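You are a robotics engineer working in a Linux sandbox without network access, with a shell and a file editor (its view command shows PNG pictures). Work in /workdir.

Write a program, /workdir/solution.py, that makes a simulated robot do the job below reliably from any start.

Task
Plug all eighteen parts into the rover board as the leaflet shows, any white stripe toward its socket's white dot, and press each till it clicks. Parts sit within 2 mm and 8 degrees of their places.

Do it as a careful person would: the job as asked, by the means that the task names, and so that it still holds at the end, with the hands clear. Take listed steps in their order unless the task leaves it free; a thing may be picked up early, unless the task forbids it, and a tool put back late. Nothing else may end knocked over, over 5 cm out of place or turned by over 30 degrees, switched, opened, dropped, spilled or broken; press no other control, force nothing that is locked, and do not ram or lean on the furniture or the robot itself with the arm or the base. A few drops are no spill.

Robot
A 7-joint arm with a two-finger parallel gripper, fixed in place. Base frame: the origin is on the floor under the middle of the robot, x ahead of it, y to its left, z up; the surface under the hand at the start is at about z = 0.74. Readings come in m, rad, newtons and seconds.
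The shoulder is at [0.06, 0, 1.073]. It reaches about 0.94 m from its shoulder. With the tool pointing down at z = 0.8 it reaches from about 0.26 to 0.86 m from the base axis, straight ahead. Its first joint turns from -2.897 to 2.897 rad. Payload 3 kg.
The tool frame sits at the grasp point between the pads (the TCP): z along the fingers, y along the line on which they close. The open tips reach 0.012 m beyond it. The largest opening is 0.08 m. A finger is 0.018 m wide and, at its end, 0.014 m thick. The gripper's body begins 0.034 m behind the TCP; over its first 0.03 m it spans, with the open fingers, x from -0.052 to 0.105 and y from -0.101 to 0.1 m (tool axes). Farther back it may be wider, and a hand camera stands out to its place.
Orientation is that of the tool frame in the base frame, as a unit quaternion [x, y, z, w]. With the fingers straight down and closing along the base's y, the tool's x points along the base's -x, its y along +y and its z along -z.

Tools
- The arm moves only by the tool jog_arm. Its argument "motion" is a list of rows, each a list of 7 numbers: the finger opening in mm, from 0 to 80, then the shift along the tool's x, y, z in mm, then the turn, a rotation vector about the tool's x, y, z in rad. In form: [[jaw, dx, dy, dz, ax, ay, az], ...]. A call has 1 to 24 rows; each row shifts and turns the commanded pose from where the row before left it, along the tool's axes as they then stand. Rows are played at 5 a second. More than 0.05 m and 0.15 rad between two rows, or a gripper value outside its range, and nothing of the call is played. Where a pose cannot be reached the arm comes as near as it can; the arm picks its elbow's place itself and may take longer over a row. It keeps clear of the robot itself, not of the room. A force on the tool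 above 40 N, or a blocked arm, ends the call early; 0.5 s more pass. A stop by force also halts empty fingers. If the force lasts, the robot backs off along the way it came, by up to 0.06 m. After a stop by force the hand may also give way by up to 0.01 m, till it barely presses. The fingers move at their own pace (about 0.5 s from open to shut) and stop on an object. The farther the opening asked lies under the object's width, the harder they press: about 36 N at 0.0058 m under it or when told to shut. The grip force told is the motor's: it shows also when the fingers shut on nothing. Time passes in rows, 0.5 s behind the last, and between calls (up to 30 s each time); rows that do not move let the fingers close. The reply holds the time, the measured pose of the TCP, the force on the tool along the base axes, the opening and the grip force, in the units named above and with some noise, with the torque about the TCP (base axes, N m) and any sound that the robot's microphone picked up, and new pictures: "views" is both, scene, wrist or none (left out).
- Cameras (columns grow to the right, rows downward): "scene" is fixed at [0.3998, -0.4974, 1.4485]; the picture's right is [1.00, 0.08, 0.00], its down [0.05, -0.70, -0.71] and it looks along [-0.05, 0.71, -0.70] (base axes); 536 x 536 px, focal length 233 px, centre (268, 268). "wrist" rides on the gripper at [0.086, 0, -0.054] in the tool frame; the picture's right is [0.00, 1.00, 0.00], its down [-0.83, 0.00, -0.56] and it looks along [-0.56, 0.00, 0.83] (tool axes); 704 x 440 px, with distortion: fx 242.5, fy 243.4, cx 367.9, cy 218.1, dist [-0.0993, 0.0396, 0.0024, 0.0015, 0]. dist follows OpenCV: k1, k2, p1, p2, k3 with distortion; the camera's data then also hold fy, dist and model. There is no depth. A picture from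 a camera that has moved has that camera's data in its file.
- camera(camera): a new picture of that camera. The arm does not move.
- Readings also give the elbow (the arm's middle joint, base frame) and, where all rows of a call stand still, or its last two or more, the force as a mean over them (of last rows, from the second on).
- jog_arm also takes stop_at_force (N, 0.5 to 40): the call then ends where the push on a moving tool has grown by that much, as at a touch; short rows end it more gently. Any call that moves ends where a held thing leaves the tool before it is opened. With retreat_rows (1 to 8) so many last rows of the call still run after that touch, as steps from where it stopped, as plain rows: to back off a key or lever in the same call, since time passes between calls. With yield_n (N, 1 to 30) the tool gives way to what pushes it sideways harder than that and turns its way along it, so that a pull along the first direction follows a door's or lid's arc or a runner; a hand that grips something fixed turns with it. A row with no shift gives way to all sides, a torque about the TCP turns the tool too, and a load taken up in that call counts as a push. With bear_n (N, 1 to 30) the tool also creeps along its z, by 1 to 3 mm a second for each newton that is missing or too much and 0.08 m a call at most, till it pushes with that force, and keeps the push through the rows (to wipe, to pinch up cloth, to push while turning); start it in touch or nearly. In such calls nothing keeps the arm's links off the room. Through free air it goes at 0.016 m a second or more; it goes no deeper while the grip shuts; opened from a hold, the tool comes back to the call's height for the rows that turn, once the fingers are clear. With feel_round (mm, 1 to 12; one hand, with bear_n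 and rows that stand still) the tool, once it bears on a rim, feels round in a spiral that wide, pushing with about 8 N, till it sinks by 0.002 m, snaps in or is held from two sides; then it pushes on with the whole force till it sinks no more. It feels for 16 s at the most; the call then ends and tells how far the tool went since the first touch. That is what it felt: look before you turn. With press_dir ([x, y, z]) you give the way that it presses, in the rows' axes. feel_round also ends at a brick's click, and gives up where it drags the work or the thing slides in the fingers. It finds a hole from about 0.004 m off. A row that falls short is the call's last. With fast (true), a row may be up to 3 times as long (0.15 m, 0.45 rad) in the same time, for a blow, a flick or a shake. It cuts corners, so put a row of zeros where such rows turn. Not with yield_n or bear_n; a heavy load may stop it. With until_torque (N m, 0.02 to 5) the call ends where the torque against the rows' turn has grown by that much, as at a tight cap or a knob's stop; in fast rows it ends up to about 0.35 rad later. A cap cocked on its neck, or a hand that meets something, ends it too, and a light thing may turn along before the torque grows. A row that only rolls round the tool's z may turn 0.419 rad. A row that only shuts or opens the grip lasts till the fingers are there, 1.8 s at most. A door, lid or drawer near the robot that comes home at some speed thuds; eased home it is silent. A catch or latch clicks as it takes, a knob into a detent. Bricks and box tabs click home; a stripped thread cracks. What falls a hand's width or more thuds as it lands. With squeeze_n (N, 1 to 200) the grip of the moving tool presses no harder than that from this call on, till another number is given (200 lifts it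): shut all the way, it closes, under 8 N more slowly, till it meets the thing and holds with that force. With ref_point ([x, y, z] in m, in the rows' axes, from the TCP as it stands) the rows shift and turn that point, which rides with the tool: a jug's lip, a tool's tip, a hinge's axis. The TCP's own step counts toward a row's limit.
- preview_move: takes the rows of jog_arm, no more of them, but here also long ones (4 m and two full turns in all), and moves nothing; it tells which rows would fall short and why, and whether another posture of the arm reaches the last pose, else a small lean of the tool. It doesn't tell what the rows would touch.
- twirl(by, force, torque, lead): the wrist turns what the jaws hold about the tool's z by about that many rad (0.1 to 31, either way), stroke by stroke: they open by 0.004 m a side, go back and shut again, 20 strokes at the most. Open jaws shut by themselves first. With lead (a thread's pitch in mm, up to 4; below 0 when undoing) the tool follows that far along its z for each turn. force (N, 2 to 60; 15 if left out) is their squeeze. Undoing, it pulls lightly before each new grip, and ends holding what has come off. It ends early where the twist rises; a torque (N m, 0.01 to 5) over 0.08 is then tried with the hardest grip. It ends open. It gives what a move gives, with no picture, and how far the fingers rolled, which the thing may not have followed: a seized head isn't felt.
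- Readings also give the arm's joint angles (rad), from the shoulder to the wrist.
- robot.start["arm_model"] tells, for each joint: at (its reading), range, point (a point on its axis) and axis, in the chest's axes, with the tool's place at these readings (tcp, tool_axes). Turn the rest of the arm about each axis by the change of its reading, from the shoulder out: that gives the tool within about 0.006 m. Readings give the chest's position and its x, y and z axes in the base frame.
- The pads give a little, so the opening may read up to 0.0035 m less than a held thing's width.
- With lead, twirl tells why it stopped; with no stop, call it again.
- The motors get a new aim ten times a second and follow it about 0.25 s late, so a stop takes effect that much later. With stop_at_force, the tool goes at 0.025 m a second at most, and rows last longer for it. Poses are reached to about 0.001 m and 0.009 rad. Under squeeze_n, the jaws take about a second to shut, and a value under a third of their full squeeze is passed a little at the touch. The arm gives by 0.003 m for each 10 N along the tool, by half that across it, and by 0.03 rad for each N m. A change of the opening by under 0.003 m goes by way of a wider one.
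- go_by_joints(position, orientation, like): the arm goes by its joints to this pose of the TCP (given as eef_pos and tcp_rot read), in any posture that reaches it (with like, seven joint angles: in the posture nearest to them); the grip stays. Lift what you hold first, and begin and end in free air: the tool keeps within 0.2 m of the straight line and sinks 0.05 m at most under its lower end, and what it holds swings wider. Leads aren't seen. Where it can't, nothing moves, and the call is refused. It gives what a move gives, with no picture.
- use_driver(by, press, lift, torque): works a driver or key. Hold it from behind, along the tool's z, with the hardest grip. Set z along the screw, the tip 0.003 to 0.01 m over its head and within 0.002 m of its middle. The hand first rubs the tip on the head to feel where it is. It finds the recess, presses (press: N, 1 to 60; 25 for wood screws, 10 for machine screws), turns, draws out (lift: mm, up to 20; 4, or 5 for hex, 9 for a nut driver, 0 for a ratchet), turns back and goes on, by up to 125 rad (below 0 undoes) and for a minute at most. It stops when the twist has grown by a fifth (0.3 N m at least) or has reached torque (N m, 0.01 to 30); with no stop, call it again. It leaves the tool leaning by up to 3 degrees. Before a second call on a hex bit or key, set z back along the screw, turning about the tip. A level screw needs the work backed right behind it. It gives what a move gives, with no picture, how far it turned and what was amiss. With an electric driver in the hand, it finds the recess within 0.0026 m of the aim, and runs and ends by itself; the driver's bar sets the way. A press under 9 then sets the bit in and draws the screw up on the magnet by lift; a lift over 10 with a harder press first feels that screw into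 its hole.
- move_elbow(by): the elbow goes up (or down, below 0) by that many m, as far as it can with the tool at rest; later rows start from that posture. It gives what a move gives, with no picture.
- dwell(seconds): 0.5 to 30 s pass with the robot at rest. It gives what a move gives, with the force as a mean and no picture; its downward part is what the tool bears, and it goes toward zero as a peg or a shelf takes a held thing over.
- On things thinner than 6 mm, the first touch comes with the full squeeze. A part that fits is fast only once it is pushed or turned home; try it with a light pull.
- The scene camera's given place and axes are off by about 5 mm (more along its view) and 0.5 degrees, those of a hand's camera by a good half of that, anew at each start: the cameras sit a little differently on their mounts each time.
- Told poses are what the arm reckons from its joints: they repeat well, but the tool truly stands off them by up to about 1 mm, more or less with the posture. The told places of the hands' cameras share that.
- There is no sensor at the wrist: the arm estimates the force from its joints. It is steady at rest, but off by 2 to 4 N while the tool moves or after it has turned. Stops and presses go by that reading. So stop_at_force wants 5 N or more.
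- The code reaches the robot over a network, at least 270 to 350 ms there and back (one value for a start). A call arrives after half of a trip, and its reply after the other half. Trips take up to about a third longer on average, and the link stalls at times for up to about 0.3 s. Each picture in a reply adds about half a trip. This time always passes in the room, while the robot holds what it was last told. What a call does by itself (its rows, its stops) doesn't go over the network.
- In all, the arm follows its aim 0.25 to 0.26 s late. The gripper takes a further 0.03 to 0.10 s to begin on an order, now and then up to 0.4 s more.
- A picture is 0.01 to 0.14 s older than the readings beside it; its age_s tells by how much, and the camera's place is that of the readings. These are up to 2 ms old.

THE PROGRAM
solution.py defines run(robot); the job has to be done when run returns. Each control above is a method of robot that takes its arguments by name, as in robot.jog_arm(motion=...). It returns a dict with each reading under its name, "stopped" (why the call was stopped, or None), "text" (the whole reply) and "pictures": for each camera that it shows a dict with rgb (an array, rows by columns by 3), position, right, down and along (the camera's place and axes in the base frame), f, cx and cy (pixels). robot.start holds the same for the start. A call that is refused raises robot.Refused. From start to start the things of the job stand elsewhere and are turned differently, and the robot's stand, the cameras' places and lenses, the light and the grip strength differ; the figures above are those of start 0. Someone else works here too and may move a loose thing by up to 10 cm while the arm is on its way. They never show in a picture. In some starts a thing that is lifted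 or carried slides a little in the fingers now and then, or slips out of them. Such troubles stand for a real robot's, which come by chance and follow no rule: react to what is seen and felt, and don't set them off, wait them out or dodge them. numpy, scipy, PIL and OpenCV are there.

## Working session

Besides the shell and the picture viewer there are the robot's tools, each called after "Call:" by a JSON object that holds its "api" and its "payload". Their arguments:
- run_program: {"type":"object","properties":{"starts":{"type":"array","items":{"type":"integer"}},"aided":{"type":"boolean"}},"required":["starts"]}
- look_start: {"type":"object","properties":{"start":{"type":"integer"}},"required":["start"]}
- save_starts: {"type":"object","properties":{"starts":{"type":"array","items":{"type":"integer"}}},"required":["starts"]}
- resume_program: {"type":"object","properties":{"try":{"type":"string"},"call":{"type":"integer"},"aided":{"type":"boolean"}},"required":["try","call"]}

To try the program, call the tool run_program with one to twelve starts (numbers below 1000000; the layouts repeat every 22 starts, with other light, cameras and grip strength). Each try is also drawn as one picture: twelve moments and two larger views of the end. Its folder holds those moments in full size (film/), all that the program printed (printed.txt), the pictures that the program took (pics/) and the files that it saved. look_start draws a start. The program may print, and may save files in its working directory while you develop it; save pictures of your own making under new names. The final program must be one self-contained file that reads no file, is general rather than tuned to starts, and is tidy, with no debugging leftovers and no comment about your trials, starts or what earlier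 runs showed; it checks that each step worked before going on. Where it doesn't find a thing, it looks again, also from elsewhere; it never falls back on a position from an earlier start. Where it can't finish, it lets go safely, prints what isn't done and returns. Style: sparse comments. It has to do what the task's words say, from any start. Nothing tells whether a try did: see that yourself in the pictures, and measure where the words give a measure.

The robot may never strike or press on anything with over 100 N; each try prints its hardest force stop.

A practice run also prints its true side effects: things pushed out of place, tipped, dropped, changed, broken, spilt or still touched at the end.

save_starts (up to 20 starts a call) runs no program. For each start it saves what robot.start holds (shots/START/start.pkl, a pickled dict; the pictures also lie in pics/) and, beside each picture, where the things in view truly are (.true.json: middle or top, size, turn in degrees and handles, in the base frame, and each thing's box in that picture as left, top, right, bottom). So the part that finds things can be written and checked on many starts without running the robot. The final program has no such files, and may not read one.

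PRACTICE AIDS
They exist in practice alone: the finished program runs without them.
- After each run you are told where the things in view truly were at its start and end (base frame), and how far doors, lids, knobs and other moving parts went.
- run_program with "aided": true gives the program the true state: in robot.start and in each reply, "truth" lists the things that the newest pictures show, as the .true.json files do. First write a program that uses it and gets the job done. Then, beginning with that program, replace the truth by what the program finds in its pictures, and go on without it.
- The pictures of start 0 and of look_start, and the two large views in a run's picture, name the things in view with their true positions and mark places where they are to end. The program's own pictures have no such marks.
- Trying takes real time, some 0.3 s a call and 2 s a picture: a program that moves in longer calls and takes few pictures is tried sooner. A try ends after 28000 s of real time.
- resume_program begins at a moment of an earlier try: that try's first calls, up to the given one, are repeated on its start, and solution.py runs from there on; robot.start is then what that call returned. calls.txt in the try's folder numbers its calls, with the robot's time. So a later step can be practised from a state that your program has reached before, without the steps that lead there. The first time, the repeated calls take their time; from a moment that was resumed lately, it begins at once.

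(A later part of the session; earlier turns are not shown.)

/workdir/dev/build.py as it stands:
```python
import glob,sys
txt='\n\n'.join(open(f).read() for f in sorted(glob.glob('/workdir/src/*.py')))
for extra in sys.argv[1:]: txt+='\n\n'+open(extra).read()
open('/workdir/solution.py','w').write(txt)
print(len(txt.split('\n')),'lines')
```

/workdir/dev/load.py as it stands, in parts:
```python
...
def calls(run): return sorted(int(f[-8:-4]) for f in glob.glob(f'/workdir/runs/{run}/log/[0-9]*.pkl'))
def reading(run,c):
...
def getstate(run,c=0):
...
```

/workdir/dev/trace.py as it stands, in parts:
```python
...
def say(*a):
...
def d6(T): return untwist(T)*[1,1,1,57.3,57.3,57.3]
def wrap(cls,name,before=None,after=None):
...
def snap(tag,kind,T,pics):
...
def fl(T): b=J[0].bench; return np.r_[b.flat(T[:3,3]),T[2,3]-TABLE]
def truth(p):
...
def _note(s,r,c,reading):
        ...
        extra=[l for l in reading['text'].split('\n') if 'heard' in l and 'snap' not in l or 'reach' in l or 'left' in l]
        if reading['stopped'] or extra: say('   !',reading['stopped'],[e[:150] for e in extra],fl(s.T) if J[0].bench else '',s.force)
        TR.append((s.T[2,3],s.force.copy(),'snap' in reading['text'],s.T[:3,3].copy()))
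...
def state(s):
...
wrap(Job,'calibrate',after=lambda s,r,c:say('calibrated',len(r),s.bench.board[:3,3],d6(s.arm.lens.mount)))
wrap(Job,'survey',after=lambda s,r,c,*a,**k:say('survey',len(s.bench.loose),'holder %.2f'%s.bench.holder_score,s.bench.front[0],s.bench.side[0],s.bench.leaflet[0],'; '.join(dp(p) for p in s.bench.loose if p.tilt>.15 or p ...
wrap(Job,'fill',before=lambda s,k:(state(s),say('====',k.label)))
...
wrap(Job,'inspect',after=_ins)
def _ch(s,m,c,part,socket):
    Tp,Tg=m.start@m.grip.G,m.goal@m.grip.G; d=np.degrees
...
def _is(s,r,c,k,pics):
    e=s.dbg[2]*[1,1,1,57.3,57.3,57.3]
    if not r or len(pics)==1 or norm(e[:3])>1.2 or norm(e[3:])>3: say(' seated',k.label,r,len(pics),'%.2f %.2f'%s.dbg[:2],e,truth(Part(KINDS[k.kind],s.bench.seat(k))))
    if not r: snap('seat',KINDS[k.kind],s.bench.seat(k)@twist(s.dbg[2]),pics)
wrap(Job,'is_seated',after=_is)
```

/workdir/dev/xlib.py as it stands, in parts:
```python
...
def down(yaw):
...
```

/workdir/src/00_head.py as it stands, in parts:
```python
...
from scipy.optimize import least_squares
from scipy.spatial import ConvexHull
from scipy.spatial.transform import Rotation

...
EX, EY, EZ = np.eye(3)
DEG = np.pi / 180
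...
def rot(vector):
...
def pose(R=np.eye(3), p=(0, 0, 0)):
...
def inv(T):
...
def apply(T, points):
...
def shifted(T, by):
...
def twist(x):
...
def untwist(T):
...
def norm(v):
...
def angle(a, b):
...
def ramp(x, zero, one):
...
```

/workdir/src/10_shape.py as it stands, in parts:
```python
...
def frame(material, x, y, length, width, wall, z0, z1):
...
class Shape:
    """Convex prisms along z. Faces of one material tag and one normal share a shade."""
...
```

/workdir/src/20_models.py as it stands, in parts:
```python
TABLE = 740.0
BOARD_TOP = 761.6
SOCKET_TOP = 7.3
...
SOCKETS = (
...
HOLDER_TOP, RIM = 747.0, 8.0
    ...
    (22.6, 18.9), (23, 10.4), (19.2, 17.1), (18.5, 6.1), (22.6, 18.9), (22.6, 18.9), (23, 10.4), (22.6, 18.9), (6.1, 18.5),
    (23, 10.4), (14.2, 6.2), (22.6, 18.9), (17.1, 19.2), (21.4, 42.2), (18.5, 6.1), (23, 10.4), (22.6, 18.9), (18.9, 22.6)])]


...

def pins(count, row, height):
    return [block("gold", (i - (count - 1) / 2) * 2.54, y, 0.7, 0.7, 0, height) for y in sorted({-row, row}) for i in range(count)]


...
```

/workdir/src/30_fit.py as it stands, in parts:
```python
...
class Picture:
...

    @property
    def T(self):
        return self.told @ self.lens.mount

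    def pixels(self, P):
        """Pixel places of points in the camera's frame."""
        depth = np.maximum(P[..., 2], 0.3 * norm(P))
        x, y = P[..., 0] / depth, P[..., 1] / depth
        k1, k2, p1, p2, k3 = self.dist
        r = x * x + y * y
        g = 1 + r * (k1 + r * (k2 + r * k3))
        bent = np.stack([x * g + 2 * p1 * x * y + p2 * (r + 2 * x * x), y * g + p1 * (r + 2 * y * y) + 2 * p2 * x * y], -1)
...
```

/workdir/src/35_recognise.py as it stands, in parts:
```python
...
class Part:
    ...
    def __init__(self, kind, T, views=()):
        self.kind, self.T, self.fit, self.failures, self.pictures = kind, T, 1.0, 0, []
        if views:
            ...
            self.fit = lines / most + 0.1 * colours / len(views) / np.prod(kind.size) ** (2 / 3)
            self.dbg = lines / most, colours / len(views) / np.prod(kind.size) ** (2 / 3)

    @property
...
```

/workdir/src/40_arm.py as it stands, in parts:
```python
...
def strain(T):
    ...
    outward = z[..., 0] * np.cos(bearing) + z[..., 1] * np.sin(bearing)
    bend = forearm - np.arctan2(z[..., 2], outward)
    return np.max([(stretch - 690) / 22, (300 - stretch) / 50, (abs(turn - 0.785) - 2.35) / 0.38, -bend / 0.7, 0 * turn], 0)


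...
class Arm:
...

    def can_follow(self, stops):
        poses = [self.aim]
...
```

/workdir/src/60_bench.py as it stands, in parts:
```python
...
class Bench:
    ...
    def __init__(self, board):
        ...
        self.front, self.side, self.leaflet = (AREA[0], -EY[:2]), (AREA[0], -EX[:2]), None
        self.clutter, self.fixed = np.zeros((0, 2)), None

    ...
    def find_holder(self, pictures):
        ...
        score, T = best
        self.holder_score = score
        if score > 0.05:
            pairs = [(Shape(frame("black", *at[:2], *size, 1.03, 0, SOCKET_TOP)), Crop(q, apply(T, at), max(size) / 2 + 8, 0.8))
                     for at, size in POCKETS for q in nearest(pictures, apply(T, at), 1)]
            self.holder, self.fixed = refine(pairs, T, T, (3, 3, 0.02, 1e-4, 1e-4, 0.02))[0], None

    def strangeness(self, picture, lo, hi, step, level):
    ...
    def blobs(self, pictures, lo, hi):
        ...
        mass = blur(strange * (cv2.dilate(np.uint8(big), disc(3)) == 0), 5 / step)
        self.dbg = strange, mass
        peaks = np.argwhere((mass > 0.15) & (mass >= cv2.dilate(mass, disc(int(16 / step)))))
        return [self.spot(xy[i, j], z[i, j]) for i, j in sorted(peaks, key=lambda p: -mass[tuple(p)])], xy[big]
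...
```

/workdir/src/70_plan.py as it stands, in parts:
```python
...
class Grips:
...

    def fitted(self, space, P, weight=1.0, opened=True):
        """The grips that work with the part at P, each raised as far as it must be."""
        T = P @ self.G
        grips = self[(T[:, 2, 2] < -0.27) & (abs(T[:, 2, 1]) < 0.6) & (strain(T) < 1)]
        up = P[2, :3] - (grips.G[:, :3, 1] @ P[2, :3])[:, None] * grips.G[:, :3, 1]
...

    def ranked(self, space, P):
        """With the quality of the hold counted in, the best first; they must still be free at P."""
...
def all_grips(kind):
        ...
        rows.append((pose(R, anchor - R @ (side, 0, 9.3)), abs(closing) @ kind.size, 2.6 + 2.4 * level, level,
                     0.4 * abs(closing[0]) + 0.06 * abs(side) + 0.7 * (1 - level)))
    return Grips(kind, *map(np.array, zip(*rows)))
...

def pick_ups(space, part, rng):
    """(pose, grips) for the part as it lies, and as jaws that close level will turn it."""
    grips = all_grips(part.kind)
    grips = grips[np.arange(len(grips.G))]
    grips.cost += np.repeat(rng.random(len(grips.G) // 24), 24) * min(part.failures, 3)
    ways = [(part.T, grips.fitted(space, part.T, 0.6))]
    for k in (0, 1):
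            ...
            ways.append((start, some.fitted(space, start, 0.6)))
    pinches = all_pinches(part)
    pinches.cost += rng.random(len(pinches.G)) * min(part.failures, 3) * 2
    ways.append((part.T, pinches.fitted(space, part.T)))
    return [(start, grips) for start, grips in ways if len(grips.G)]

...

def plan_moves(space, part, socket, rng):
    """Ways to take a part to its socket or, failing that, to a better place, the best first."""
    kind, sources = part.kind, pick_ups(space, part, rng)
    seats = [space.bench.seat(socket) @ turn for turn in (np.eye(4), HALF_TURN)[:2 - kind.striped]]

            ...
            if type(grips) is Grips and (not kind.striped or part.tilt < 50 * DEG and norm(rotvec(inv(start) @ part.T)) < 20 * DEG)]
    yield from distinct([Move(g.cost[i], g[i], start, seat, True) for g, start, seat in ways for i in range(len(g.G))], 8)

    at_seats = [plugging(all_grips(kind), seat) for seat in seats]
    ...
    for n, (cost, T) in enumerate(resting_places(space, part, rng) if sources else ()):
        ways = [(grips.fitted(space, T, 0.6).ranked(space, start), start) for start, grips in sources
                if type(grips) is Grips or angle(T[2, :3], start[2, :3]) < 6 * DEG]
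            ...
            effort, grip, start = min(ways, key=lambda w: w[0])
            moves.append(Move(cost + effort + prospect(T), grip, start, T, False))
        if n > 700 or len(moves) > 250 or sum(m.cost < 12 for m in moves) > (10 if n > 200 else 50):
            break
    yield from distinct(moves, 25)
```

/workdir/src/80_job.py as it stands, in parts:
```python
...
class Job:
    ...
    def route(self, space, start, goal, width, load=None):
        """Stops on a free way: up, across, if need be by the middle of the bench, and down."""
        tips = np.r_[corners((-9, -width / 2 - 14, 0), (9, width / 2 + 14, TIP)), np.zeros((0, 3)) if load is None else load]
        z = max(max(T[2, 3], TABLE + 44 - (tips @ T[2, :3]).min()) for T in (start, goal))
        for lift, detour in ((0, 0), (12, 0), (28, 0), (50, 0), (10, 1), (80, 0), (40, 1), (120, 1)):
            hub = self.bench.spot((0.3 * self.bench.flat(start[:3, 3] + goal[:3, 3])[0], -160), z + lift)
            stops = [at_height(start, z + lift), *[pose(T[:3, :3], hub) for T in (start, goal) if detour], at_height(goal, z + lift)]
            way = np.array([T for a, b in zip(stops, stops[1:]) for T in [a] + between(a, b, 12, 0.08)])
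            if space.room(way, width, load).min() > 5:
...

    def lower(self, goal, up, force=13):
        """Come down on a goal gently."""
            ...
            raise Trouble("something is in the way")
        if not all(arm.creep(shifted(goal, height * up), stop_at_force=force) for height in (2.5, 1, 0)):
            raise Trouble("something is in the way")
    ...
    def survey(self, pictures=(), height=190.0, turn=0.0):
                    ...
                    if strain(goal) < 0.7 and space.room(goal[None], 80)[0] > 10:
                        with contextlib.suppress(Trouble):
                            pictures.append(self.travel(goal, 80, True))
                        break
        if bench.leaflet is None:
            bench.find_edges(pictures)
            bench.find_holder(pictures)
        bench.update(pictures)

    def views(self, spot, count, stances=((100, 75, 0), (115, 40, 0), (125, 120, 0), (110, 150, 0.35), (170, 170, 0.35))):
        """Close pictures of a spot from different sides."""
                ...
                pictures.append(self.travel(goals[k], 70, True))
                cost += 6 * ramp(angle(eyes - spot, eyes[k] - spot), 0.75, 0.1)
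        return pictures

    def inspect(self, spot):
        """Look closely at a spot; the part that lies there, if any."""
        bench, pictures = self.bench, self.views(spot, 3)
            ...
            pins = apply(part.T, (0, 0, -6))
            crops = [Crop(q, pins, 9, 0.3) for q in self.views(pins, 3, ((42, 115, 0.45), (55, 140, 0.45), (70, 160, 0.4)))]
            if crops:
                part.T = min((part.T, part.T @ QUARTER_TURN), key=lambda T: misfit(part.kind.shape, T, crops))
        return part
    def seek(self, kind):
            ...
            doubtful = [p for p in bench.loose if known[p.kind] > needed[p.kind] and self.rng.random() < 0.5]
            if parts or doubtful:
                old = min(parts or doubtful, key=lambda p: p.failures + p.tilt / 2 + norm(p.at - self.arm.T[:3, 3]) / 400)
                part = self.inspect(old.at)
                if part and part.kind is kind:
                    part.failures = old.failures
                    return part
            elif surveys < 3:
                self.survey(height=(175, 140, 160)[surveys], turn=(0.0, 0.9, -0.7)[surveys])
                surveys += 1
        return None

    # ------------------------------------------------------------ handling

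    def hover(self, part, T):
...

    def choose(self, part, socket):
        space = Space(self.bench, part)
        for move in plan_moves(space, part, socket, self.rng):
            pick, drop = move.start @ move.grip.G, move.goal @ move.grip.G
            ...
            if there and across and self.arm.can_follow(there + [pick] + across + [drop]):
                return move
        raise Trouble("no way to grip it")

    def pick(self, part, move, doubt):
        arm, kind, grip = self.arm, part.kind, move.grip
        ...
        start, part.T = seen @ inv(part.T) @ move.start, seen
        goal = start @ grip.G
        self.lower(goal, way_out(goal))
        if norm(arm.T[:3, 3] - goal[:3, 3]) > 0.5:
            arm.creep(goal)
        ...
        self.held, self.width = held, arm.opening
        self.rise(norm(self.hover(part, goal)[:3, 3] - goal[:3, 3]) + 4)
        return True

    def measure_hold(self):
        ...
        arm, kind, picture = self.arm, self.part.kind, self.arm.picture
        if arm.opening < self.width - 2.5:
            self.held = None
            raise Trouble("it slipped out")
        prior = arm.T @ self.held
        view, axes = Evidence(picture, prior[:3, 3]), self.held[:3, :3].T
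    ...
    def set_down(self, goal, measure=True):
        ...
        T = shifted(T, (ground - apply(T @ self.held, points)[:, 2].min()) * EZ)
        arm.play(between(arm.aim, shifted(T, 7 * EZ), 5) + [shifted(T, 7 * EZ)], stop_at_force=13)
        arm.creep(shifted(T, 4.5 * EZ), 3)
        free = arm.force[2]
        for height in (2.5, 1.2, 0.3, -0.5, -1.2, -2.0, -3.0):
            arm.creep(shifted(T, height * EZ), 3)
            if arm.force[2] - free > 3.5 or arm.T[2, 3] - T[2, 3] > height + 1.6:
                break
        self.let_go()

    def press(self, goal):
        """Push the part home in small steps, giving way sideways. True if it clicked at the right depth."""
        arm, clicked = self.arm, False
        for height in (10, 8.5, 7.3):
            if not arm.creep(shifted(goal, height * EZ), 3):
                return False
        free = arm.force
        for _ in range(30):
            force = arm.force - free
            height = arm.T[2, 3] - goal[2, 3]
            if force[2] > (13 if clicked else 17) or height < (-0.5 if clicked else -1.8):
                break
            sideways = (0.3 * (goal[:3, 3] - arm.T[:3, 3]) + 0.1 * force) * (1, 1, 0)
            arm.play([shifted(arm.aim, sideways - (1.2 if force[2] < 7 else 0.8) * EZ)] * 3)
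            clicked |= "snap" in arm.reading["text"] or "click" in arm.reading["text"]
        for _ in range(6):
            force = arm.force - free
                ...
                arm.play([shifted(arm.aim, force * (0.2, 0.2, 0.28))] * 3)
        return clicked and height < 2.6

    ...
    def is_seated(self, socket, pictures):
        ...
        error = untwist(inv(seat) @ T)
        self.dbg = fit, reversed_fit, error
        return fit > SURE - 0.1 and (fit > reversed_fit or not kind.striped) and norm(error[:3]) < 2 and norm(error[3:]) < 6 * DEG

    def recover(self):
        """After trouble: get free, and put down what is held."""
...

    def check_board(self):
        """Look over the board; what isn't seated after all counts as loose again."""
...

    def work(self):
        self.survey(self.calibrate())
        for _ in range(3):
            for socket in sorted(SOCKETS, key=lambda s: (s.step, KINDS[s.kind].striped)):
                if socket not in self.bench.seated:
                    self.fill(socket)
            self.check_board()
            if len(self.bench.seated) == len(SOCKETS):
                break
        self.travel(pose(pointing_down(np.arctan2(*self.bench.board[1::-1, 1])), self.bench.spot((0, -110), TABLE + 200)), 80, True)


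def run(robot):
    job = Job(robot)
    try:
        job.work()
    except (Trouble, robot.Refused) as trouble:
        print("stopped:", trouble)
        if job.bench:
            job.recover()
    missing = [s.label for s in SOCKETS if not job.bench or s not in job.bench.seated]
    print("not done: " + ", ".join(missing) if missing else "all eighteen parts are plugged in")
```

```bash
cd /workdir; python3 - <<'E'
def sub(p,*pairs):
    s=open(p).read()
    for a,b in zip(pairs[::2],pairs[1::2]):
        assert s.count(a)==1,(p,a,s.count(a)); s=s.replace(a,b)
    open(p,'w').write(s)
open('dev/ed.py','w').write('''def sub(p,*pairs):
    p='/workdir/src/'+p if '/' not in p else p
    s=open(p).read()
    for a,b in zip(pairs[::2],pairs[1::2]):
        assert s.count(a)==1,(p,a,s.count(a)); s=s.replace(a,b)
    open(p,'w').write(s)
''')
sub('src/00_head.py','from scipy.spatial import ConvexHull\n','')
sub('src/40_arm.py',
"""    bend = forearm - np.arctan2(z[..., 2], outward)
    return np.max([(stretch - 690) / 22, (300 - stretch) / 50, (abs(turn - 0.785) - 2.35) / 0.38, -bend / 0.7, 0 * turn], 0)
""","""    bend, sideways = forearm - np.arctan2(z[..., 2], outward), z[..., 1] * np.cos(bearing) - z[..., 0] * np.sin(bearing)
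    last = np.maximum(abs(turn - 0.785), abs(turn - 0.785 + 0.55 * np.arctan2(sideways, np.maximum(bend, 0) + 0.25)))
    return np.max([(stretch - 690) / 22, (300 - stretch) / 50, (last - 2.35) / 0.38, (0.15 - bend - 0.3 * abs(sideways)) / 0.65, 0 * turn], 0)


def upright(T):
    return pose(pointing_down(attitude(T)[1]), T[:3, 3])
""",
"""    def can_follow(self, stops):""","""    @property
    def is_twisted(self):
        return abs(self.reading["joint angles"][4]) > 2.2 or self.reading["joint angles"][5] < -0.3

    def go_by_joints(self, T):
        bearing, turn = wrist_turn(T)
        self.note(self.robot.go_by_joints(position=list(T[:3, 3] / 1000), orientation=list(Rotation.from_matrix(T[:3, :3]).as_quat()),
                                          like=[float(bearing), 0.4, 0.0, 1.9, 0.0, 0.7, float(-turn)]))
        self.aim = self.T

    def can_follow(self, stops):""")
sub('src/35_recognise.py',
"self.kind, self.T, self.fit, self.failures, self.pictures = kind, T, 1.0, 0, []","self.kind, self.T, self.fit, self.failed_grips, self.pictures = kind, T, 1.0, [], []",
"            self.dbg = lines / most, colours / len(views) / np.prod(kind.size) ** (2 / 3)\n","")
sub('src/20_models.py',
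"def pins(count, row, height):","POCKET_SHAPES = [Shape(frame(\"black\", *at[:2], *size, 1.03, 0, SOCKET_TOP)) for at, size in POCKETS]\n\n\ndef pins(count, row, height):")
s=open('src/20_models.py').read()
line='POCKET_SHAPES = [Shape(frame("black", *at[:2], *size, 1.03, 0, SOCKET_TOP)) for at, size in POCKETS]\n'
s=s.replace(line+'\n\n','').replace("(18.9, 22.6)])]\n","(18.9, 22.6)])]\n"+line); open('src/20_models.py','w').write(s)
sub('src/60_bench.py',
"self.clutter, self.fixed = np.zeros((0, 2)), None","self.clutter, self.fixed, self.disturbed = np.zeros((0, 2)), None, False",
"        self.holder_score = score\n","",
"""            pairs = [(Shape(frame("black", *at[:2], *size, 1.03, 0, SOCKET_TOP)), Crop(q, apply(T, at), max(size) / 2 + 8, 0.8))
                     for at, size in POCKETS for q in nearest(pictures, apply(T, at), 1)]
            self.holder, self.fixed = refine(pairs, T, T, (3, 3, 0.02, 1e-4, 1e-4, 0.02))[0], None
""","""            pairs = [(shape, Crop(q, apply(T, at), shape_span + 8, 0.8)) for shape, (at, size) in zip(POCKET_SHAPES, POCKETS)
                     for q in nearest(pictures, apply(T, at), 1)]
            self.holder, self.fixed = refine(pairs, T, T, (3, 3, 0.02, 1e-4, 1e-4, 0.02))[0], None

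    def is_on_holder(self, spot):
        return self.holder is not None and (abs(apply(inv(self.holder), spot))[:2] < HOLDER[1][:2]).all()

    def is_on_board(self, spot):
        return (self.flat(spot) > PCB[0][:2]).all() and (self.flat(spot) < PCB[1][:2]).all()

    def holder_rise(self, picture, spot):
        \"\"\"How far the holder's pockets round a spot are seen to be lifted.\"\"\"
        rises, cost = np.arange(0, 10.1, 2), np.zeros(6)
        for shape, (at, size) in zip(POCKET_SHAPES, POCKETS):
            middle = apply(self.holder, at + RIM * EZ)
            if norm(middle - spot) < 125 and picture.shows(middle + corners((-8, -8, -4), (8, 8, 4))).mean() > 0.7:
                crop = Crop(picture, middle, max(size) / 2 + 14, 0.8)
                cost += [misfit(shape, shifted(self.holder, rise * EZ), [crop]) for rise in rises]
        return rises[np.argmin(cost)]
""".replace("shape_span","max(size) / 2"),
"        self.dbg = strange, mass\n","")
sub('src/70_plan.py',
"def fitted(self, space, P, weight=1.0, opened=True):","def fitted(self, space, P, weight=1.0, opened=True, most_strain=1.0):",
"(strain(T) < 1)]","(strain(T) < most_strain)]",
"""    def ranked(self, space, P):""","""    def avoiding(self, part):
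        \"\"\"With a higher cost for grips like those that have failed on the part.\"\"\"
        grips, T = self[np.arange(len(self.G))], part.T @ self.G
        for failed in part.failed_grips:
            grips.cost += (abs(T[:, :3, 1] @ failed[:3, 1]) > 0.9) * (1.5 + 2.5 * (T[:, :3, 2] @ failed[:3, 2] > 0.97))
        return grips

    def ranked(self, space, P):""",
"0.4 * abs(closing[0]) + 0.06","0.4 * abs(closing[int(kind.size[1] < 10)]) + 0.06",
"""def pick_ups(space, part, rng):""","""def pick_ups(space, part):""",
"""    grips = all_grips(part.kind)
    grips = grips[np.arange(len(grips.G))]
    grips.cost += np.repeat(rng.random(len(grips.G) // 24), 24) * min(part.failures, 3)
""","""    grips = all_grips(part.kind).avoiding(part)
""",
"""    pinches = all_pinches(part)
    pinches.cost += rng.random(len(pinches.G)) * min(part.failures, 3) * 2
    ways.append((part.T, pinches.fitted(space, part.T)))
""","""    ways.append((part.T, all_pinches(part).avoiding(part).fitted(space, part.T)))
""",
"""def plan_moves(space, part, socket, rng):
    \"\"\"Ways to take a part to its socket or, failing that, to a better place, the best first.\"\"\"
    kind, sources = part.kind, pick_ups(space, part, rng)
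""","""def plan_moves(space, part, socket, rng, aside=False):
    \"\"\"Ways to take a part to its socket or else to a better place, the best first; or just aside.\"\"\"
    kind, sources = part.kind, pick_ups(space, part)
""",
"""    yield from distinct([Move(g.cost[i], g[i], start, seat, True) for g, start, seat in ways for i in range(len(g.G))], 8)
""","""    direct = distinct([Move(g.cost[i], g[i], start, seat, True) for g, start, seat in ways for i in range(len(g.G))], 0 if aside else 8)
    yield from (move for move in direct if move.cost < 6)
""",
"""        ways = [(grips.fitted(space, T, 0.6).ranked""","""        if aside and (norm(T[:3, 3] - part.at) < 70 or space.bench.is_on_board(T[:3, 3])):
            continue
        ways = [(grips.fitted(space, T, 0.6, most_strain=0.6).ranked""",
"Move(cost + effort + prospect(T),","Move(1 + cost + effort + prospect(T),",
"    yield from distinct(moves, 25)","    yield from distinct(moves + [move for move in direct if move.cost >= 6], 25)")

sub('src/80_job.py',
"""        \"\"\"Stops on a free way: up, across, if need be by the middle of the bench, and down.\"\"\"""",
"""        \"\"\"Stops on a free way: up, across, if need be by the middle of the bench, and down.

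        The hand goes by way of upright from one strong lean to another, which keeps the wrist from winding up.
        \"\"\"""",
"""        for lift, detour in""","""        leans = angle(np.array([start[:3, 2], goal[:3, 2]]), -EZ).max() > 22 * DEG and norm(untwist(inv(start) @ goal) / (60, 60, 60, 0.4, 0.4, 0.4)) > 1
        for lift, detour in""",
"""            stops = [at_height(start, z + lift), *[pose(T[:3, :3], hub) for T in (start, goal) if detour], at_height(goal, z + lift)]
""","""            ends = [at_height(T, z + lift) for T in (start, goal)]
            turns = [pose(T[:3, :3], hub) for T in ends] if detour else ends
            stops = [ends[0], turns[0], *(map(upright, turns) if leans else ()), turns[1], ends[1]]
""",
"""            bench.find_holder(pictures)
        bench.update(pictures)
""","""        bench.find_holder(pictures)
        bench.update(pictures)
        bench.disturbed = False
""",
"""        if bench.leaflet is None:
""","""        if len(pictures) < 6:
            raise Trouble("the bench can't be looked over")
        if bench.leaflet is None:
""",
"""                cost += 6 * ramp(angle(eyes - spot, eyes[k] - spot), 0.75, 0.1)
        return pictures
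""","""                cost += 6 * ramp(angle(eyes - spot, eyes[k] - spot), 0.75, 0.1)
        if not pictures:
            raise Trouble("there is no view of it")
        return pictures
""",
"""            crops = [Crop(q, pins, 9, 0.3) for q in self.views(pins, 3, ((42, 115, 0.45), (55, 140, 0.45), (70, 160, 0.4)))]
            if crops:
""","""            with contextlib.suppress(Trouble):
                crops = [Crop(q, pins, 9, 0.3) for q in self.views(pins, 3, ((42, 115, 0.45), (55, 140, 0.45), (70, 160, 0.4)))]
""",
"""            if parts or doubtful:
                old = min(parts or doubtful, key=lambda p: p.failures + p.tilt / 2 + norm(p.at - self.arm.T[:3, 3]) / 400)
                part = self.inspect(old.at)
                if part and part.kind is kind:
                    part.failures = old.failures
                    return part
""","""            if (parts or doubtful) and not bench.disturbed:
                old = min(parts or doubtful, key=lambda p: len(p.failed_grips) + p.tilt / 2 - 3 * bench.is_on_board(p.at)
                          + norm(p.at - self.arm.T[:3, 3]) / 400)
                part = self.inspect(old.at)
                if part and part.kind is kind:
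                    part.failed_grips = old.failed_grips
                    return part
""",
"""                surveys += 1
        return None
""","""                surveys += 1
            else:
                break
        return None
""",
"""    def choose(self, part, socket):
        space = Space(self.bench, part)
        for move in plan_moves(space, part, socket, self.rng):""","""    def choose(self, part, socket, aside):
        space = Space(self.bench, part)
        for move in plan_moves(space, part, socket, self.rng, aside):""",
"""                return move
        raise Trouble("no way to grip it")
""","""                return move
        part.failed_grips.append(np.zeros((4, 4)))
        raise Trouble("no way to grip it")
""",
"""        goal = start @ grip.G
        self.lower(""","""        goal = start @ grip.G
        part.failed_grips.append(goal)
        self.lower(""",
"""        self.rise(norm(self.hover(part, goal)[:3, 3] - goal[:3, 3]) + 4)
        return True
""","""        if self.bench.is_on_holder(part.at):
            self.work_loose()
        self.rise(norm(self.hover(part, goal)[:3, 3] - arm.T[:3, 3]) + 4)
        return True

    def work_loose(self):
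        \"\"\"Lift the part a little. If it is wedged on a pocket and the holder comes along, rock it free.\"\"\"
        arm, bench = self.arm, self.bench
        start, pins = arm.aim, arm.aim @ self.held @ pose(p=(3 - self.part.kind.height / 2) * EZ)
        for swing in (0, 15, 20, 25):
            rocked = [shifted(pins @ pose(rot(EX * side * swing * DEG)) @ inv(pins) @ start, 5 * EZ) for side in (0, 1, -1, 0) if swing]
            arm.move(*rocked, shifted(start, 9 * way_out(start)), step=5, look=True)
            if bench.holder_rise(arm.picture, self.part.at) < 3:
                return
            bench.disturbed = True
        arm.move(shifted(start, EZ), step=3, stop_at_force=13)
        self.let_go()
        raise Trouble("it is wedged on the holder")

    def check_hold(self):
        if self.arm.opening < self.width - 2.5:
            raise Trouble("it slipped out")
""",
"""        if arm.opening < self.width - 2.5:
            self.held = None
            raise Trouble("it slipped out")
        prior""","""        self.check_hold()
        prior""",
"""        arm.play(between(arm.aim, shifted(T, 7 * EZ), 5) + [shifted(T, 7 * EZ)], stop_at_force=13)
        arm.creep(shifted(T, 4.5 * EZ), 3)
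        free = arm.force[2]
        for height in (2.5, 1.2, 0.3, -0.5, -1.2, -2.0, -3.0):
            arm.creep(shifted(T, height * EZ), 3)
            if arm.force[2] - free > 3.5 or arm.T[2, 3] - T[2, 3] > height + 1.6:
                break
        self.let_go()
""","""        self.lower(shifted(T, 4.5 * EZ), EZ, ())
        arm.creep(shifted(T, 4.5 * EZ), 3, stop_at_force=13)
        free = arm.force[2]
        for height in (2.5, 1.2, 0.3, -0.5, -1.2, -2.0, -3.0):
            if not arm.creep(shifted(T, height * EZ), 3, stop_at_force=13) or arm.force[2] - free > 3.5 or arm.T[2, 3] - T[2, 3] > height + 1.6:
                break
        self.part.failed_grips = []
        self.let_go()
""",
"def lower(self, goal, up, force=13):","def lower(self, goal, up, heights=(2.5, 1, 0), force=13):",
"for height in (2.5, 1, 0)):","for height in heights):",
"""        arm, clicked = self.arm, False
        for height in (10, 8.5, 7.3):
            if not arm.creep(shifted(goal, height * EZ), 3):
                return False
        free = arm.force
        for _ in range(30):
            force = arm.force - free
            height = arm.T[2, 3] - goal[2, 3]
            if force[2] > (13 if clicked else 17) or height < (-0.5 if clicked else -1.8):
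                break
            sideways = (0.3 * (goal[:3, 3] - arm.T[:3, 3]) + 0.1 * force) * (1, 1, 0)
            arm.play([shifted(arm.aim, sideways - (1.2 if force[2] < 7 else 0.8) * EZ)] * 3)
            clicked |= "snap" in arm.reading["text"] or "click" in arm.reading["text"]
""","""        arm, clicked, lowest = self.arm, False, -2.2
        for height in (10, 8.5, 7.3):
            if not arm.creep(shifted(goal, height * EZ), 3) or arm.force[2] > 15:
                return False
        free, force = arm.force, np.zeros(3)
        for _ in range(30):
            sideways = (0.3 * (goal[:3, 3] - arm.T[:3, 3]) + 0.1 * force) * (1, 1, 0)
            arm.play([shifted(arm.aim, sideways - (0.6 if clicked else 1.4 if force[2] < 7 else 0.8) * EZ)] * 3)
            self.check_hold()
            force, before, height = arm.force - free, height, arm.T[2, 3] - goal[2, 3]
            if not clicked and ("snap" in arm.reading["text"] or "click" in arm.reading["text"]):
                # the click comes a little short of home
                clicked, lowest = True, (before + height) / 2 - 0.6
            if force[2] > (13 if clicked else 17) or height < lowest:
                break
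""",
"return clicked and height < 2.6","return clicked and height < 3.5",
"""        self.dbg = fit, reversed_fit, error
        return fit > SURE - 0.1 and (fit > reversed_fit or not kind.striped) and norm(error[:3]) < 2 and norm(error[3:]) < 6 * DEG
""","""        return fit > SURE - 0.1 and (fit > reversed_fit or not kind.striped) and norm(error[:3]) < 2.4 and norm(error[3:]) < 8 * DEG
""")
s=open('src/80_job.py').read()
a=s.index("    def recover(self):"); b=s.index("    def check_board(self):")
s=s[:a]+'''    # ------------------------------------------------------------ after trouble

    def get_clear(self):
        """Up into free air, and into an easy posture if the arm is at the end of a joint."""
        arm, bench = self.arm, self.bench
        self.rise(max(TABLE + 70 - arm.T[2, 3], 8))
        if arm.is_twisted or not arm.can_follow([at_height(arm.aim, TABLE + 110), at_height(upright(arm.aim), TABLE + 110)]):
            spot = bench.spot(np.clip(bench.flat(arm.T[:3, 3]), (-180, -200), (250, -90)), TABLE + 170)
            arm.move(at_height(arm.aim, TABLE + 130), pose(arm.aim[:3, :3], spot))
            arm.go_by_joints(pose(pointing_down(attitude(arm.T)[1] + 0.5 * (0.8 - wrist_turn(arm.T)[1])), spot))

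    def put_away(self):
        """Set the held part down on a free place: squarely if the hand can, else as it hangs."""
        arm, space, part = self.arm, Space(self.bench), Part(self.part.kind, self.arm.T @ self.held)
        places = [T for _, T in sorted(itertools.islice(resting_places(space, part, self.rng), 600), key=lambda place: place[0])]
        hanging, points = (upright(arm.T) @ self.held)[:3, :3], part.kind.shape.points
        places += [shifted(pose(hanging, T[:3, 3]), ((points @ T[2, :3]).min() - (points @ hanging[2]).min() + 1) * EZ) for T in places]
        for T in places:
            tool = (T @ inv(self.held))[None]
            if (min(space.body_room(tool)[0], space.finger_room(tool, self.width, 2.6)[0]) > -1 and tool[0, 2, 2] < -0.7
                    and strain(tool[0]) < 0.5 and self.rng.random() < 0.5):
                return self.set_down(T, False)
        raise Trouble("there is no place to put it")

    def recover(self):
        arm, bench = self.arm, self.bench
        for _ in range(4):
            with contextlib.suppress(Trouble, arm.robot.Refused):
                arm.aim = arm.T
                arm.wait()
                if self.held is not None and arm.opening < self.width - 2.5:
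                    T = arm.T @ self.held
                    self.part.T, self.held = at_height(T, (BOARD_TOP if bench.is_on_board(T[:3, 3]) else TABLE) + 10), None
                if self.part and self.held is None:
                    self.let_go()
                self.get_clear()
                if self.part:
                    self.put_away()
                return
        raise RuntimeError("the arm can't get free")

    # ------------------------------------------------------------ the whole

    def in_the_way(self, part, socket):
        """Another loose part that has to go first: one by the socket, or one that hems the part in."""
        bench, others = self.bench, [p for p in self.bench.loose if p is not part and len(p.failed_grips) < 3]
        blocking = [p for p in others if bench.is_on_board(p.at) and norm(p.at - bench.seat(socket)[:3, 3]) < 50]
        blocking += [p for p in others if len(part.failed_grips) > 1 and norm(p.at - part.at) < 45]
        seen = self.inspect(blocking[0].at) if blocking else None
        if seen:
            seen.failed_grips = blocking[0].failed_grips
        return seen

    def fill(self, socket):
        bench, kind, doubted = self.bench, KINDS[socket.kind], None
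        for _ in range(14):
            try:
                part = self.seek(kind)
                if part is None:
                    return
                other = self.in_the_way(part, socket)
                part = other or part
                if part not in bench.loose:
                    continue
                move = self.choose(part, next(s for s in [socket] + SOCKETS if KINDS[s.kind] is part.kind), other is not None)
                if not self.pick(part, move, doubted is None or norm(doubted - part.at) > 2):
                    doubted = part.at
                elif not move.final:
                    self.set_down(move.goal, type(move.grip) is Grips)
                else:
                    self.plug(socket, move.goal)
                    if self.is_seated(socket, [self.arm.picture]) or self.is_seated(socket, self.views(part.at, 3)):
                        bench.loose.remove(part)
                        bench.seated[socket] = Part(kind, bench.seat(socket))
                        return
                    raise Trouble("it is not seated")
            except (Trouble, self.arm.robot.Refused) as trouble:
                print(f"{socket.label}: {trouble}")
                self.recover()

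'''+s[b:]
a=s.index("    def work(self):")
s=s[:a]+'''    def work(self):
        self.survey(self.calibrate())
        for _ in range(3):
            for socket in sorted(SOCKETS, key=lambda s: (s.step, KINDS[s.kind].striped)):
                if socket not in self.bench.seated:
                    self.fill(socket)
            try:
                self.check_board()
            except Trouble:
                self.recover()
            if len(self.bench.seated) == len(SOCKETS):
                break

    def withdraw(self):
        """Leave what is still held on whatever is under it, and take the hand away."""
        arm = self.arm
        arm.aim = arm.T
        if self.part:
            arm.play(between(arm.aim, at_height(arm.aim, TABLE + TIP), 4), stop_at_force=10)
            self.let_go()
        arm.move(at_height(arm.aim, max(arm.T[2, 3], TABLE + 170)), jaw=80)


def run(robot):
    job = Job(robot)
    try:
        job.work()
    except Exception as error:
        print("stopped:", error)
    job.withdraw()
    missing = [s.label for s in SOCKETS if not job.bench or s not in job.bench.seated]
    print("not done: " + ", ".join(missing) if missing else "all eighteen parts are plugged in")
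'''
open('src/80_job.py','w').write(s)
E
cat src/30_fit.py | sed -n 1,75p; cat dev/t_plan.py
```

```text
# ---------------------------------------------------------------- pictures and model fitting

CAMERA = pose(np.c_[EY, unit(np.array([-0.827, 0, -0.562])), unit(np.array([-0.562, 0, 0.827]))], (86, 0, -54))
OPPONENT = np.array([[1, 1, 1], [1.2247, -1.2247, 0], [0.7071, 0.7071, -1.4142]], np.float32) / 3
FINE = 3


class Lens:
    """What is learnt about the hand camera: its true mounting, colour cast and softness."""

    def __init__(self):
        self.mount, self.gain, self.softness = np.eye(4), np.ones(3, np.float32), 0.85


class Picture:
    def __init__(self, reading, lens):
        data = reading["pictures"]["wrist"]
        u, _, v = np.linalg.svd(np.c_[data["right"], data["down"], data["along"]])
        self.told = pose(u @ v, np.array(data["position"]) * 1000)
        self.rgb, self.lens = data["rgb"], lens
        self.focal = np.array([data["f"], data.get("fy", data["f"])])
        self.centre = np.array([data["cx"], data["cy"]])
        self.dist = np.array(data.get("dist", np.zeros(5)), float)
        self.tool = pose(Rotation.from_quat(reading["tcp_rot"]).as_matrix(), np.array(reading["eef_pos"]) * 1000)
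        self.opening = reading["width"] * 1000
        self.clear = np.ones(self.rgb.shape[:2], np.uint8)
        self.hide(self.tool, corners([-60, -110, -45], [24, 110, -32]))
        for side in (-1, 1):
            for lo, hi in (((-11, -1.5, -11), (11, 17, 14)), ((-12, 7, -45), (12, 31, -8))):
                self.hide(self.tool, (corners(lo, hi) + EY * self.opening / 2) * [1, side, 1])

    @property
    def T(self):
        return self.told @ self.lens.mount

    def pixels(self, P):
        """Pixel places of points in the camera's frame."""
        depth = np.maximum(P[..., 2], 0.3 * norm(P))
        x, y = P[..., 0] / depth, P[..., 1] / depth
        k1, k2, p1, p2, k3 = self.dist
        r = x * x + y * y
        g = 1 + r * (k1 + r * (k2 + r * k3))
        bent = np.stack([x * g + 2 * p1 * x * y + p2 * (r + 2 * x * x), y * g + p1 * (r + 2 * y * y) + 2 * p2 * x * y], -1)
        return (bent * self.focal + self.centre).astype(np.float32)

    def project(self, points):
        return self.pixels(apply(inv(self.T), points))

    def hide(self, T, points):
        outline = cv2.convexHull(self.project(apply(T, points)))
        cv2.fillConvexPoly(self.clear, np.round(outline).astype(np.int32), 0)

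    def sample(self, pixels, smooth=0.0):
        rgb = self.rgb.astype(np.float32) * self.lens.gain
        rgb = blur(rgb, smooth) if smooth > 0.3 else rgb
        colours = cv2.remap(rgb, pixels, None, cv2.INTER_CUBIC, borderMode=cv2.BORDER_REPLICATE)
        return np.maximum(colours, 0), cv2.remap(self.clear, pixels, None, cv2.INTER_NEAREST) > 0

    def shows(self, points):
        uv = np.round(self.project(points)).astype(int)
        inside = ((uv >= 0) & (uv < self.clear.shape[::-1])).all(-1)
        uv = np.where(inside[..., None], uv, 0)
        return inside & (self.clear[uv[..., 1], uv[..., 0]] > 0)


def corners(lo, hi):
    return np.array(list(itertools.product(*zip(lo, hi))), float)


class Crop:
    """A square pinhole view of one spot, cut from a picture at `step` mm a pixel."""

    def __init__(self, picture, spot, half, step):
        distance = norm(spot - picture.T[:3, 3])
        self.T = pose(facing(spot - picture.T[:3, 3]), picture.T[:3, 3])
from t_bench import *
R=pickle.load(open('ref.pkl','rb'))
def desc(b,m,P):
    Tp,Tg=m.start@m.grip.G,m.goal@m.grip.G; d=np.degrees
    return '%s c%.1f ax%s slant %.0f pick %.0f%s goal %.0f%s lv%d hold %.2f -> %s z%.0f tilt %.0f'%('PLUG' if m.final else 'move' if type(m.grip) is Grips else 'pinch',m.cost,'xy'[int(abs(m.grip.G[1,1])>.5)],d(m.grip.slant),d(angle(Tp[:3,2],-EZ)),'c' if Tp[2,0]<-.05 else '',d(angle(Tg[:3,2],-EZ)),'c' if Tg[2,0]<-.05 else '',m.grip.level,type(m.grip)(m.grip.kind,m.grip.G[None],0,0,0,0).hold()[0][0],b.flat(m.goal[:3,3]).round(),m.goal[2,3],d(angle(m.goal[:3,2],EZ)))
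def work(run):
    f=f'/tmp/bench_{run}.pkl'
    if not os.path.exists(f):
        b=bench(run)[0]; pickle.dump({k:getattr(b,k) for k in ('board','holder','front','side','leaflet','clutter')},open(f,'wb'))
    b=Bench(None); b.__dict__.update(pickle.load(open(f,'rb'))); out=[]
    b.loose=[Part(KINDS[r['kind']],r['T']) for r in R if r['run']==run]; rng=np.random.default_rng(0)
    for s in sorted(SOCKETS,key=lambda s:(s.step,KINDS[s.kind].striped)):
        ps=[p for p in b.loose if p.kind is KINDS[s.kind]]
        if not ps: continue
        p=ps[0]; txt=f'{run[4:]} {s.label} {b.flat(p.at).round()} tilt {np.degrees(p.tilt):.0f}: '; n=0
        for n in range(5):
            t=time.time(); m=next(plan_moves(Space(b,p),p,s,rng),None)
            if m is None: txt+=' NOPLAN'; n=9; break
            txt+=('\n      ' if n else '')+desc(b,m,p.T)+' %.1fs'%(time.time()-t); p.T=m.goal
            if m.final: break
        if n or m.cost>2.5: print(txt,flush=True)
        b.loose.remove(p); p.T=b.seat(s); b.seated[s]=p
if __name__=='__main__':
    import multiprocessing as mp
    mp.Pool(2).map(work,sys.argv[1:] or list(C)[1:],1)
```

```bash
cd /workdir; python3 - <<'E'
import sys; sys.path.insert(0,'dev')
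from ed import sub
sub('80_job.py',"""            if len(self.bench.seated) == len(SOCKETS):
                break
""","""            if len(self.bench.seated) == len(SOCKETS):
                break
        board = self.bench.board
        self.travel(looking_at(board[:3, 3], np.arctan2(board[1, 1], board[0, 1]), 190, 110), 80, True)
""")
sub('/workdir/dev/trace.py',
"'holder %.2f'%s.bench.holder_score,","'holder',fl(s.bench.holder).round() if s.bench.holder is not None else None,",
"def _ch(s,m,c,part,socket):","def _ch(s,m,c,part,socket,aside):",
"""    e=s.dbg[2]*[1,1,1,57.3,57.3,57.3]
    if not r or len(pics)==1 or norm(e[:3])>1.2 or norm(e[3:])>3: say(' seated',k.label,r,len(pics),'%.2f %.2f'%s.dbg[:2],e,truth(Part(KINDS[k.kind],s.bench.seat(k))))
    if not r: snap('seat',KINDS[k.kind],s.bench.seat(k)@twist(s.dbg[2]),pics)
""","""    e=d6(inv(s.bench.seat(k))@POL[0])
    if not r or len(pics)==1 or norm(e[:3])>1.6 or norm(e[3:])>5: say(' seated',k.label,r,len(pics),e,truth(Part(KINDS[k.kind],s.bench.seat(k))))
    if not r: snap('seat',KINDS[k.kind],POL[0],pics)
POL=[0]; _polish=polish
def polish(*a,**k): POL[0]=_polish(*a,**k); return POL[0]
def _hr(s,r,c,q,spot):
    if r: say(' holder rise',r)
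wrap(Bench,'holder_rise',after=_hr)
wrap(Arm,'go_by_joints',before=lambda s,T:say(' GO BY JOINTS',s.reading['joint angles']))
wrap(Job,'put_away',before=lambda s:say(' PUT AWAY'))
def _end(s):
    import resource; traceback.print_exc(file=sys.stdout); say('end rss',resource.getrusage(0).ru_maxrss//1024,'cpu',round(time.process_time()))
    if s.bench:
        state(s); print('final',' | '.join('%s %s'%(k.label,truth(Part(KINDS[k.kind],s.bench.seat(k)))[7:]) for k in SOCKETS))
wrap(Job,'withdraw',before=_end)
_work=Job.work
def work(s):
    try: _work(s)
    except Exception: traceback.print_exc(file=sys.stdout); raise
Job.work=work
""",
"import resource; traceback.print_exc(file=sys.stdout);","import resource;",
"say('   !',reading['stopped'],[e[:150] for e in extra],fl(s.T) if J[0].bench else '',s.force)","say('   !',(reading['stopped'] or '')[:60],[e[:150] for e in extra],fl(s.T) if J[0].bench else '',s.force,np.array(reading['joint angles']))")
E
cd dev; rm -f /tmp/bench_*; /usr/bin/time -v python3 t_plan.py 006_start3 006_start14 2>&1 | grep -v "^\s*[A-Z][a-z].*:" ; free -m
```

```text
bash: line 143: /usr/bin/time: No such file or directory
               total        used        free      shared  buff/cache   available
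Mem:            3984         335        3588          13         283        3649
Swap:              0           0           0
```

```bash
cd /workdir/dev; time python3 t_plan.py 006_start3 006_start14 2>&1 | tail -50; cat > t_mem.py <<'E'
from load import *
import resource
def rss(t): print(t,resource.getrusage(0).ru_maxrss//1024,round(time.process_time()),flush=True)
rss('import'); run='012_start3'; b,lens=getstate(run); pics=[Picture(reading(run,c),lens) for c in calls(run) if c<=30]; rss('pics')
b.loose=[]; b.find_edges(pics); rss('edges'); b.find_holder(pics); rss('holder'); b.update(pics); rss('update'); print(len(b.loose))
p=b.loose[0]; list(plan_moves(Space(b,p),p,[s for s in SOCKETS if KINDS[s.kind] is p.kind][0],np.random.default_rng(0))); rss('plan')
E
python3 t_mem.py
```

```text
multiprocessing.pool.RemoteTraceback: 
"""
Traceback (most recent call last):
  File "/workdir/dev/t_plan.py", line 9, in work
    b=bench(run)[0]; pickle.dump({k:getattr(b,k) for k in ('board','holder','front','side','leaflet','clutter')},open(f,'wb'))
      ~~~~~^^^^^
  File "/workdir/dev/t_bench.py", line 9, in bench
    print(run,'front',*b.front,'side',*b.side,'leaf',*b.leaflet,'holder',round(b.holder_score,2),untwist(inv(B)@b.holder)[[0,1,5]]*[1,1,57.3],len(spots),np.diff([t,t1,t2,time.time()]))
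                                                                               ^^^^^^^^^^^^^^
AttributeError: 'Bench' object has no attribute 'holder_score'. Did you mean: 'holder_rise'?
"""

The above exception was the direct cause of the following exception:

Traceback (most recent call last):
  File "/workdir/dev/t_plan.py", line 25, in <module>
    mp.Pool(2).map(work,sys.argv[1:] or list(C)[1:],1)
    ~~~~~~~~~~~~~~^^^^^^^^^^^^^^^^^^^^^^^^^^^^^^^^^^^^
AttributeError: 'Bench' object has no attribute 'holder_score'
import 97 1
pics 127 1
edges 165 7
holder 165 13
update 209 111
18
plan 274 115
real	0m21.274s
user	0m32.341s
sys	0m7.852s
```

```bash
cd /workdir/dev; sed -i "s/'holder',round(b.holder_score,2),/'holder',/" t_bench.py; time python3 t_plan.py 006_start3 006_start14 006_start17 006_start5 2>&1 | grep -v front | tail -60; cd ..; python3 dev/build.py dev/trace.py
```

```text
start3 7.5 A [ 226. -278.] tilt 89: PLUG c3.1 axx slant 25 pick 64c goal 25 lv1 hold 0.39 -> [65. 61.] z773 tilt 0 2.2s
start14 MOTOR 1 [-331. -261.] tilt 1: move c3.5 axy slant 40 pick 41 goal 40 lv1 hold 0.78 -> [ -40. -167.] z757 tilt 0 1.2s
      PLUG c0.8 axx slant 15 pick 15c goal 15c lv1 hold 0.75 -> [-105.   51.] z774 tilt 0 0.1s
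start14 DRIVE 1 [-332. -164.] tilt 0: move c1.4 axy slant 10 pick 10c goal 10c lv1 hold 0.59 -> [-166. -233.] z759 tilt 0 2.1s
      PLUG c0.0 axy slant 0 pick 0 goal 0 lv1 hold 0.58 -> [-105.    0.] z775 tilt 0 0.1s
start3 MOTOR 1 [ -51. -103.] tilt 51: move c5.9 axy slant 15 pick 29 goal 15c lv1 hold 0.62 -> [ -79. -128.] z757 tilt 0 2.6s
      PLUG c0.0 axy slant 0 pick 0 goal 0 lv1 hold 0.75 -> [-105.   51.] z774 tilt 0 0.1s
start3 DRIVE 2 [-213.  -81.] tilt 90: move c4.3 axx slant 60 pick 30c goal 60 lv1 hold 0.46 -> [ 191. -134.] z759 tilt 0 3.1s
      PLUG c0.0 axy slant 0 pick 0 goal 0 lv1 hold 0.58 -> [-63.   0.] z775 tilt 0 0.1s
start3 DRIVE 3 [  72. -102.] tilt 91: move c8.8 axx slant 70 pick 21c goal 70 lv1 hold 0.15 -> [116. -68.] z774 tilt 5 8.8s
      PLUG c0.0 axy slant 0 pick 5c goal 0 lv1 hold 0.58 -> [-21.   0.] z775 tilt 0 0.1s
start3 K1 [-204. -259.] tilt 90: move c3.7 axx slant 50 pick 40c goal 50 lv1 hold 0.68 -> [  71. -191.] z758 tilt 0 3.3s
      PLUG c0.0 axy slant 0 pick 0 goal 0 lv1 hold 0.79 -> [65.  0.] z775 tilt 0 0.1s
start3 K2 [ -67. -253.] tilt 90: move c3.3 axx slant 40 pick 50 goal 40c lv1 hold 0.67 -> [ 191. -167.] z758 tilt 0 2.8s
      PLUG c0.0 axy slant 0 pick 0 goal 0 lv1 hold 0.79 -> [105.  -0.] z775 tilt 0 0.1s
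start17 MOTOR 1 [-147. -289.] tilt 90: move c3.9 axx slant 30 pick 60 goal 30c lv1 hold 0.52 -> [-259.  -92.] z750 tilt 0 2.0s
      PLUG c0.4 axy slant 10 pick 10c goal 10c lv1 hold 0.78 -> [-105.   51.] z774 tilt 0 0.1s
start3 GYRO [157. -84.] tilt 169: move c26.7 axy slant 140 pick 29 goal 50c lv0 hold 0.11 -> [-226. -215.] z757 tilt 90 8.8s
      move c3.6 axy slant 55 pick 35c goal 55 lv1 hold 0.66 -> [143.  -2.] z759 tilt 0 3.1s
      PLUG c0.0 axy slant 0 pick 0 goal 0 lv1 hold 0.58 -> [-32. -50.] z772 tilt 0 0.1s
start17 MOTOR 2 [  -6. -101.] tilt 89: move c6.2 axy slant 55 pick 34 goal 50c lv0 hold 0.36 -> [-169. -197.] z758 tilt 5 7.5s
      PLUG c0.0 axy slant 0 pick 5c goal 0 lv1 hold 0.75 -> [-63.  51.] z774 tilt 0 0.1s
start17 DRIVE 1 [-273.  -20.] tilt 2: move c2.8 axx slant 25 pick 27c goal 25c lv1 hold 0.62 -> [-193. -146.] z759 tilt 0 1.7s
      PLUG c0.0 axy slant 0 pick 0 goal 0 lv1 hold 0.58 -> [-105.    0.] z775 tilt 0 0.1s
start17 DRIVE 2 [-113. -279.] tilt 91: move c4.1 axx slant 25 pick 66 goal 25c lv1 hold 0.48 -> [-259.  -86.] z752 tilt 0 2.5s
      PLUG c0.1 axy slant 5 pick 5c goal 5c lv1 hold 0.59 -> [-63.   0.] z775 tilt 0 0.1s
start17 BUZZER [ -60. -114.] tilt 178: move c36.3 axy slant 175 pick 4c goal 4c lv1 hold 0.17 -> [-121. -266.] z749 tilt 178 6.1s
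      move c6.2 axy slant 110 pick 69 goal 20c lv1 hold 0.45 -> [299. -98.] z748 tilt 90 2.5s
      PLUG c2.3 axy slant 40 pick 50 goal 40c lv1 hold 0.64 -> [105. -50.] z773 tilt 0 0.1s
start5 MOTOR 1 [-320. -102.] tilt 0: move c2.6 axy slant 15 pick 15c goal 15c lv1 hold 0.79 -> [ -25. -134.] z757 tilt 0 1.4s
      PLUG c0.8 axx slant 15 pick 15 goal 15 lv1 hold 0.75 -> [-105.   51.] z774 tilt 0 0.1s
start5 MOTOR 2 [-260. -228.] tilt 101: move c20.9 axx slant 90 pick 11 goal 0 lv1 hold 0.58 -> [  77. -200.] z753 tilt 90 5.8s
      move c5.3 axx slant 45 pick 45 goal 45c lv1 hold 0.39 -> [-220. -158.] z765 tilt 0 4.2s
      PLUG c1.2 axx slant 10 pick 10 goal 10 lv0 hold 0.80 -> [-63.  51.] z774 tilt 0 0.1s
start5 MOTOR 3 [-173.  -72.] tilt 89: move c20.4 axx slant 90 pick 1 goal 0 lv1 hold 0.29 -> [-142. -230.] z753 tilt 90 5.6s
      move c6.2 axx slant 55 pick 35c goal 55 lv0 hold 0.38 -> [ 173. -179.] z757 tilt 0 2.3s
      PLUG c0.5 axy slant 10 pick 10c goal 10c lv1 hold 0.78 -> [-21.  51.] z774 tilt 0 0.1s
start5 DRIVE 3 [  44. -112.] tilt 84: move c3.8 axy slant 60 pick 24c goal 60 lv1 hold 0.47 -> [ 185. -209.] z759 tilt 0 2.3s
      PLUG c0.0 axy slant 0 pick 0 goal 0 lv1 hold 0.58 -> [-21.   0.] z775 tilt 0 0.1s
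start5 RADIO [-149. -105.] tilt 63: move c2.6 axy slant 45 pick 18c goal 45 lv1 hold 0.67 -> [161. -53.] z752 tilt 0 2.3s
      PLUG c0.0 axy slant 0 pick 0 goal 0 lv1 hold 0.57 -> [ 17. -50.] z775 tilt 0 0.1s
1873 lines
real	1m40.629s
user	2m41.029s
sys	0m6.646s
```

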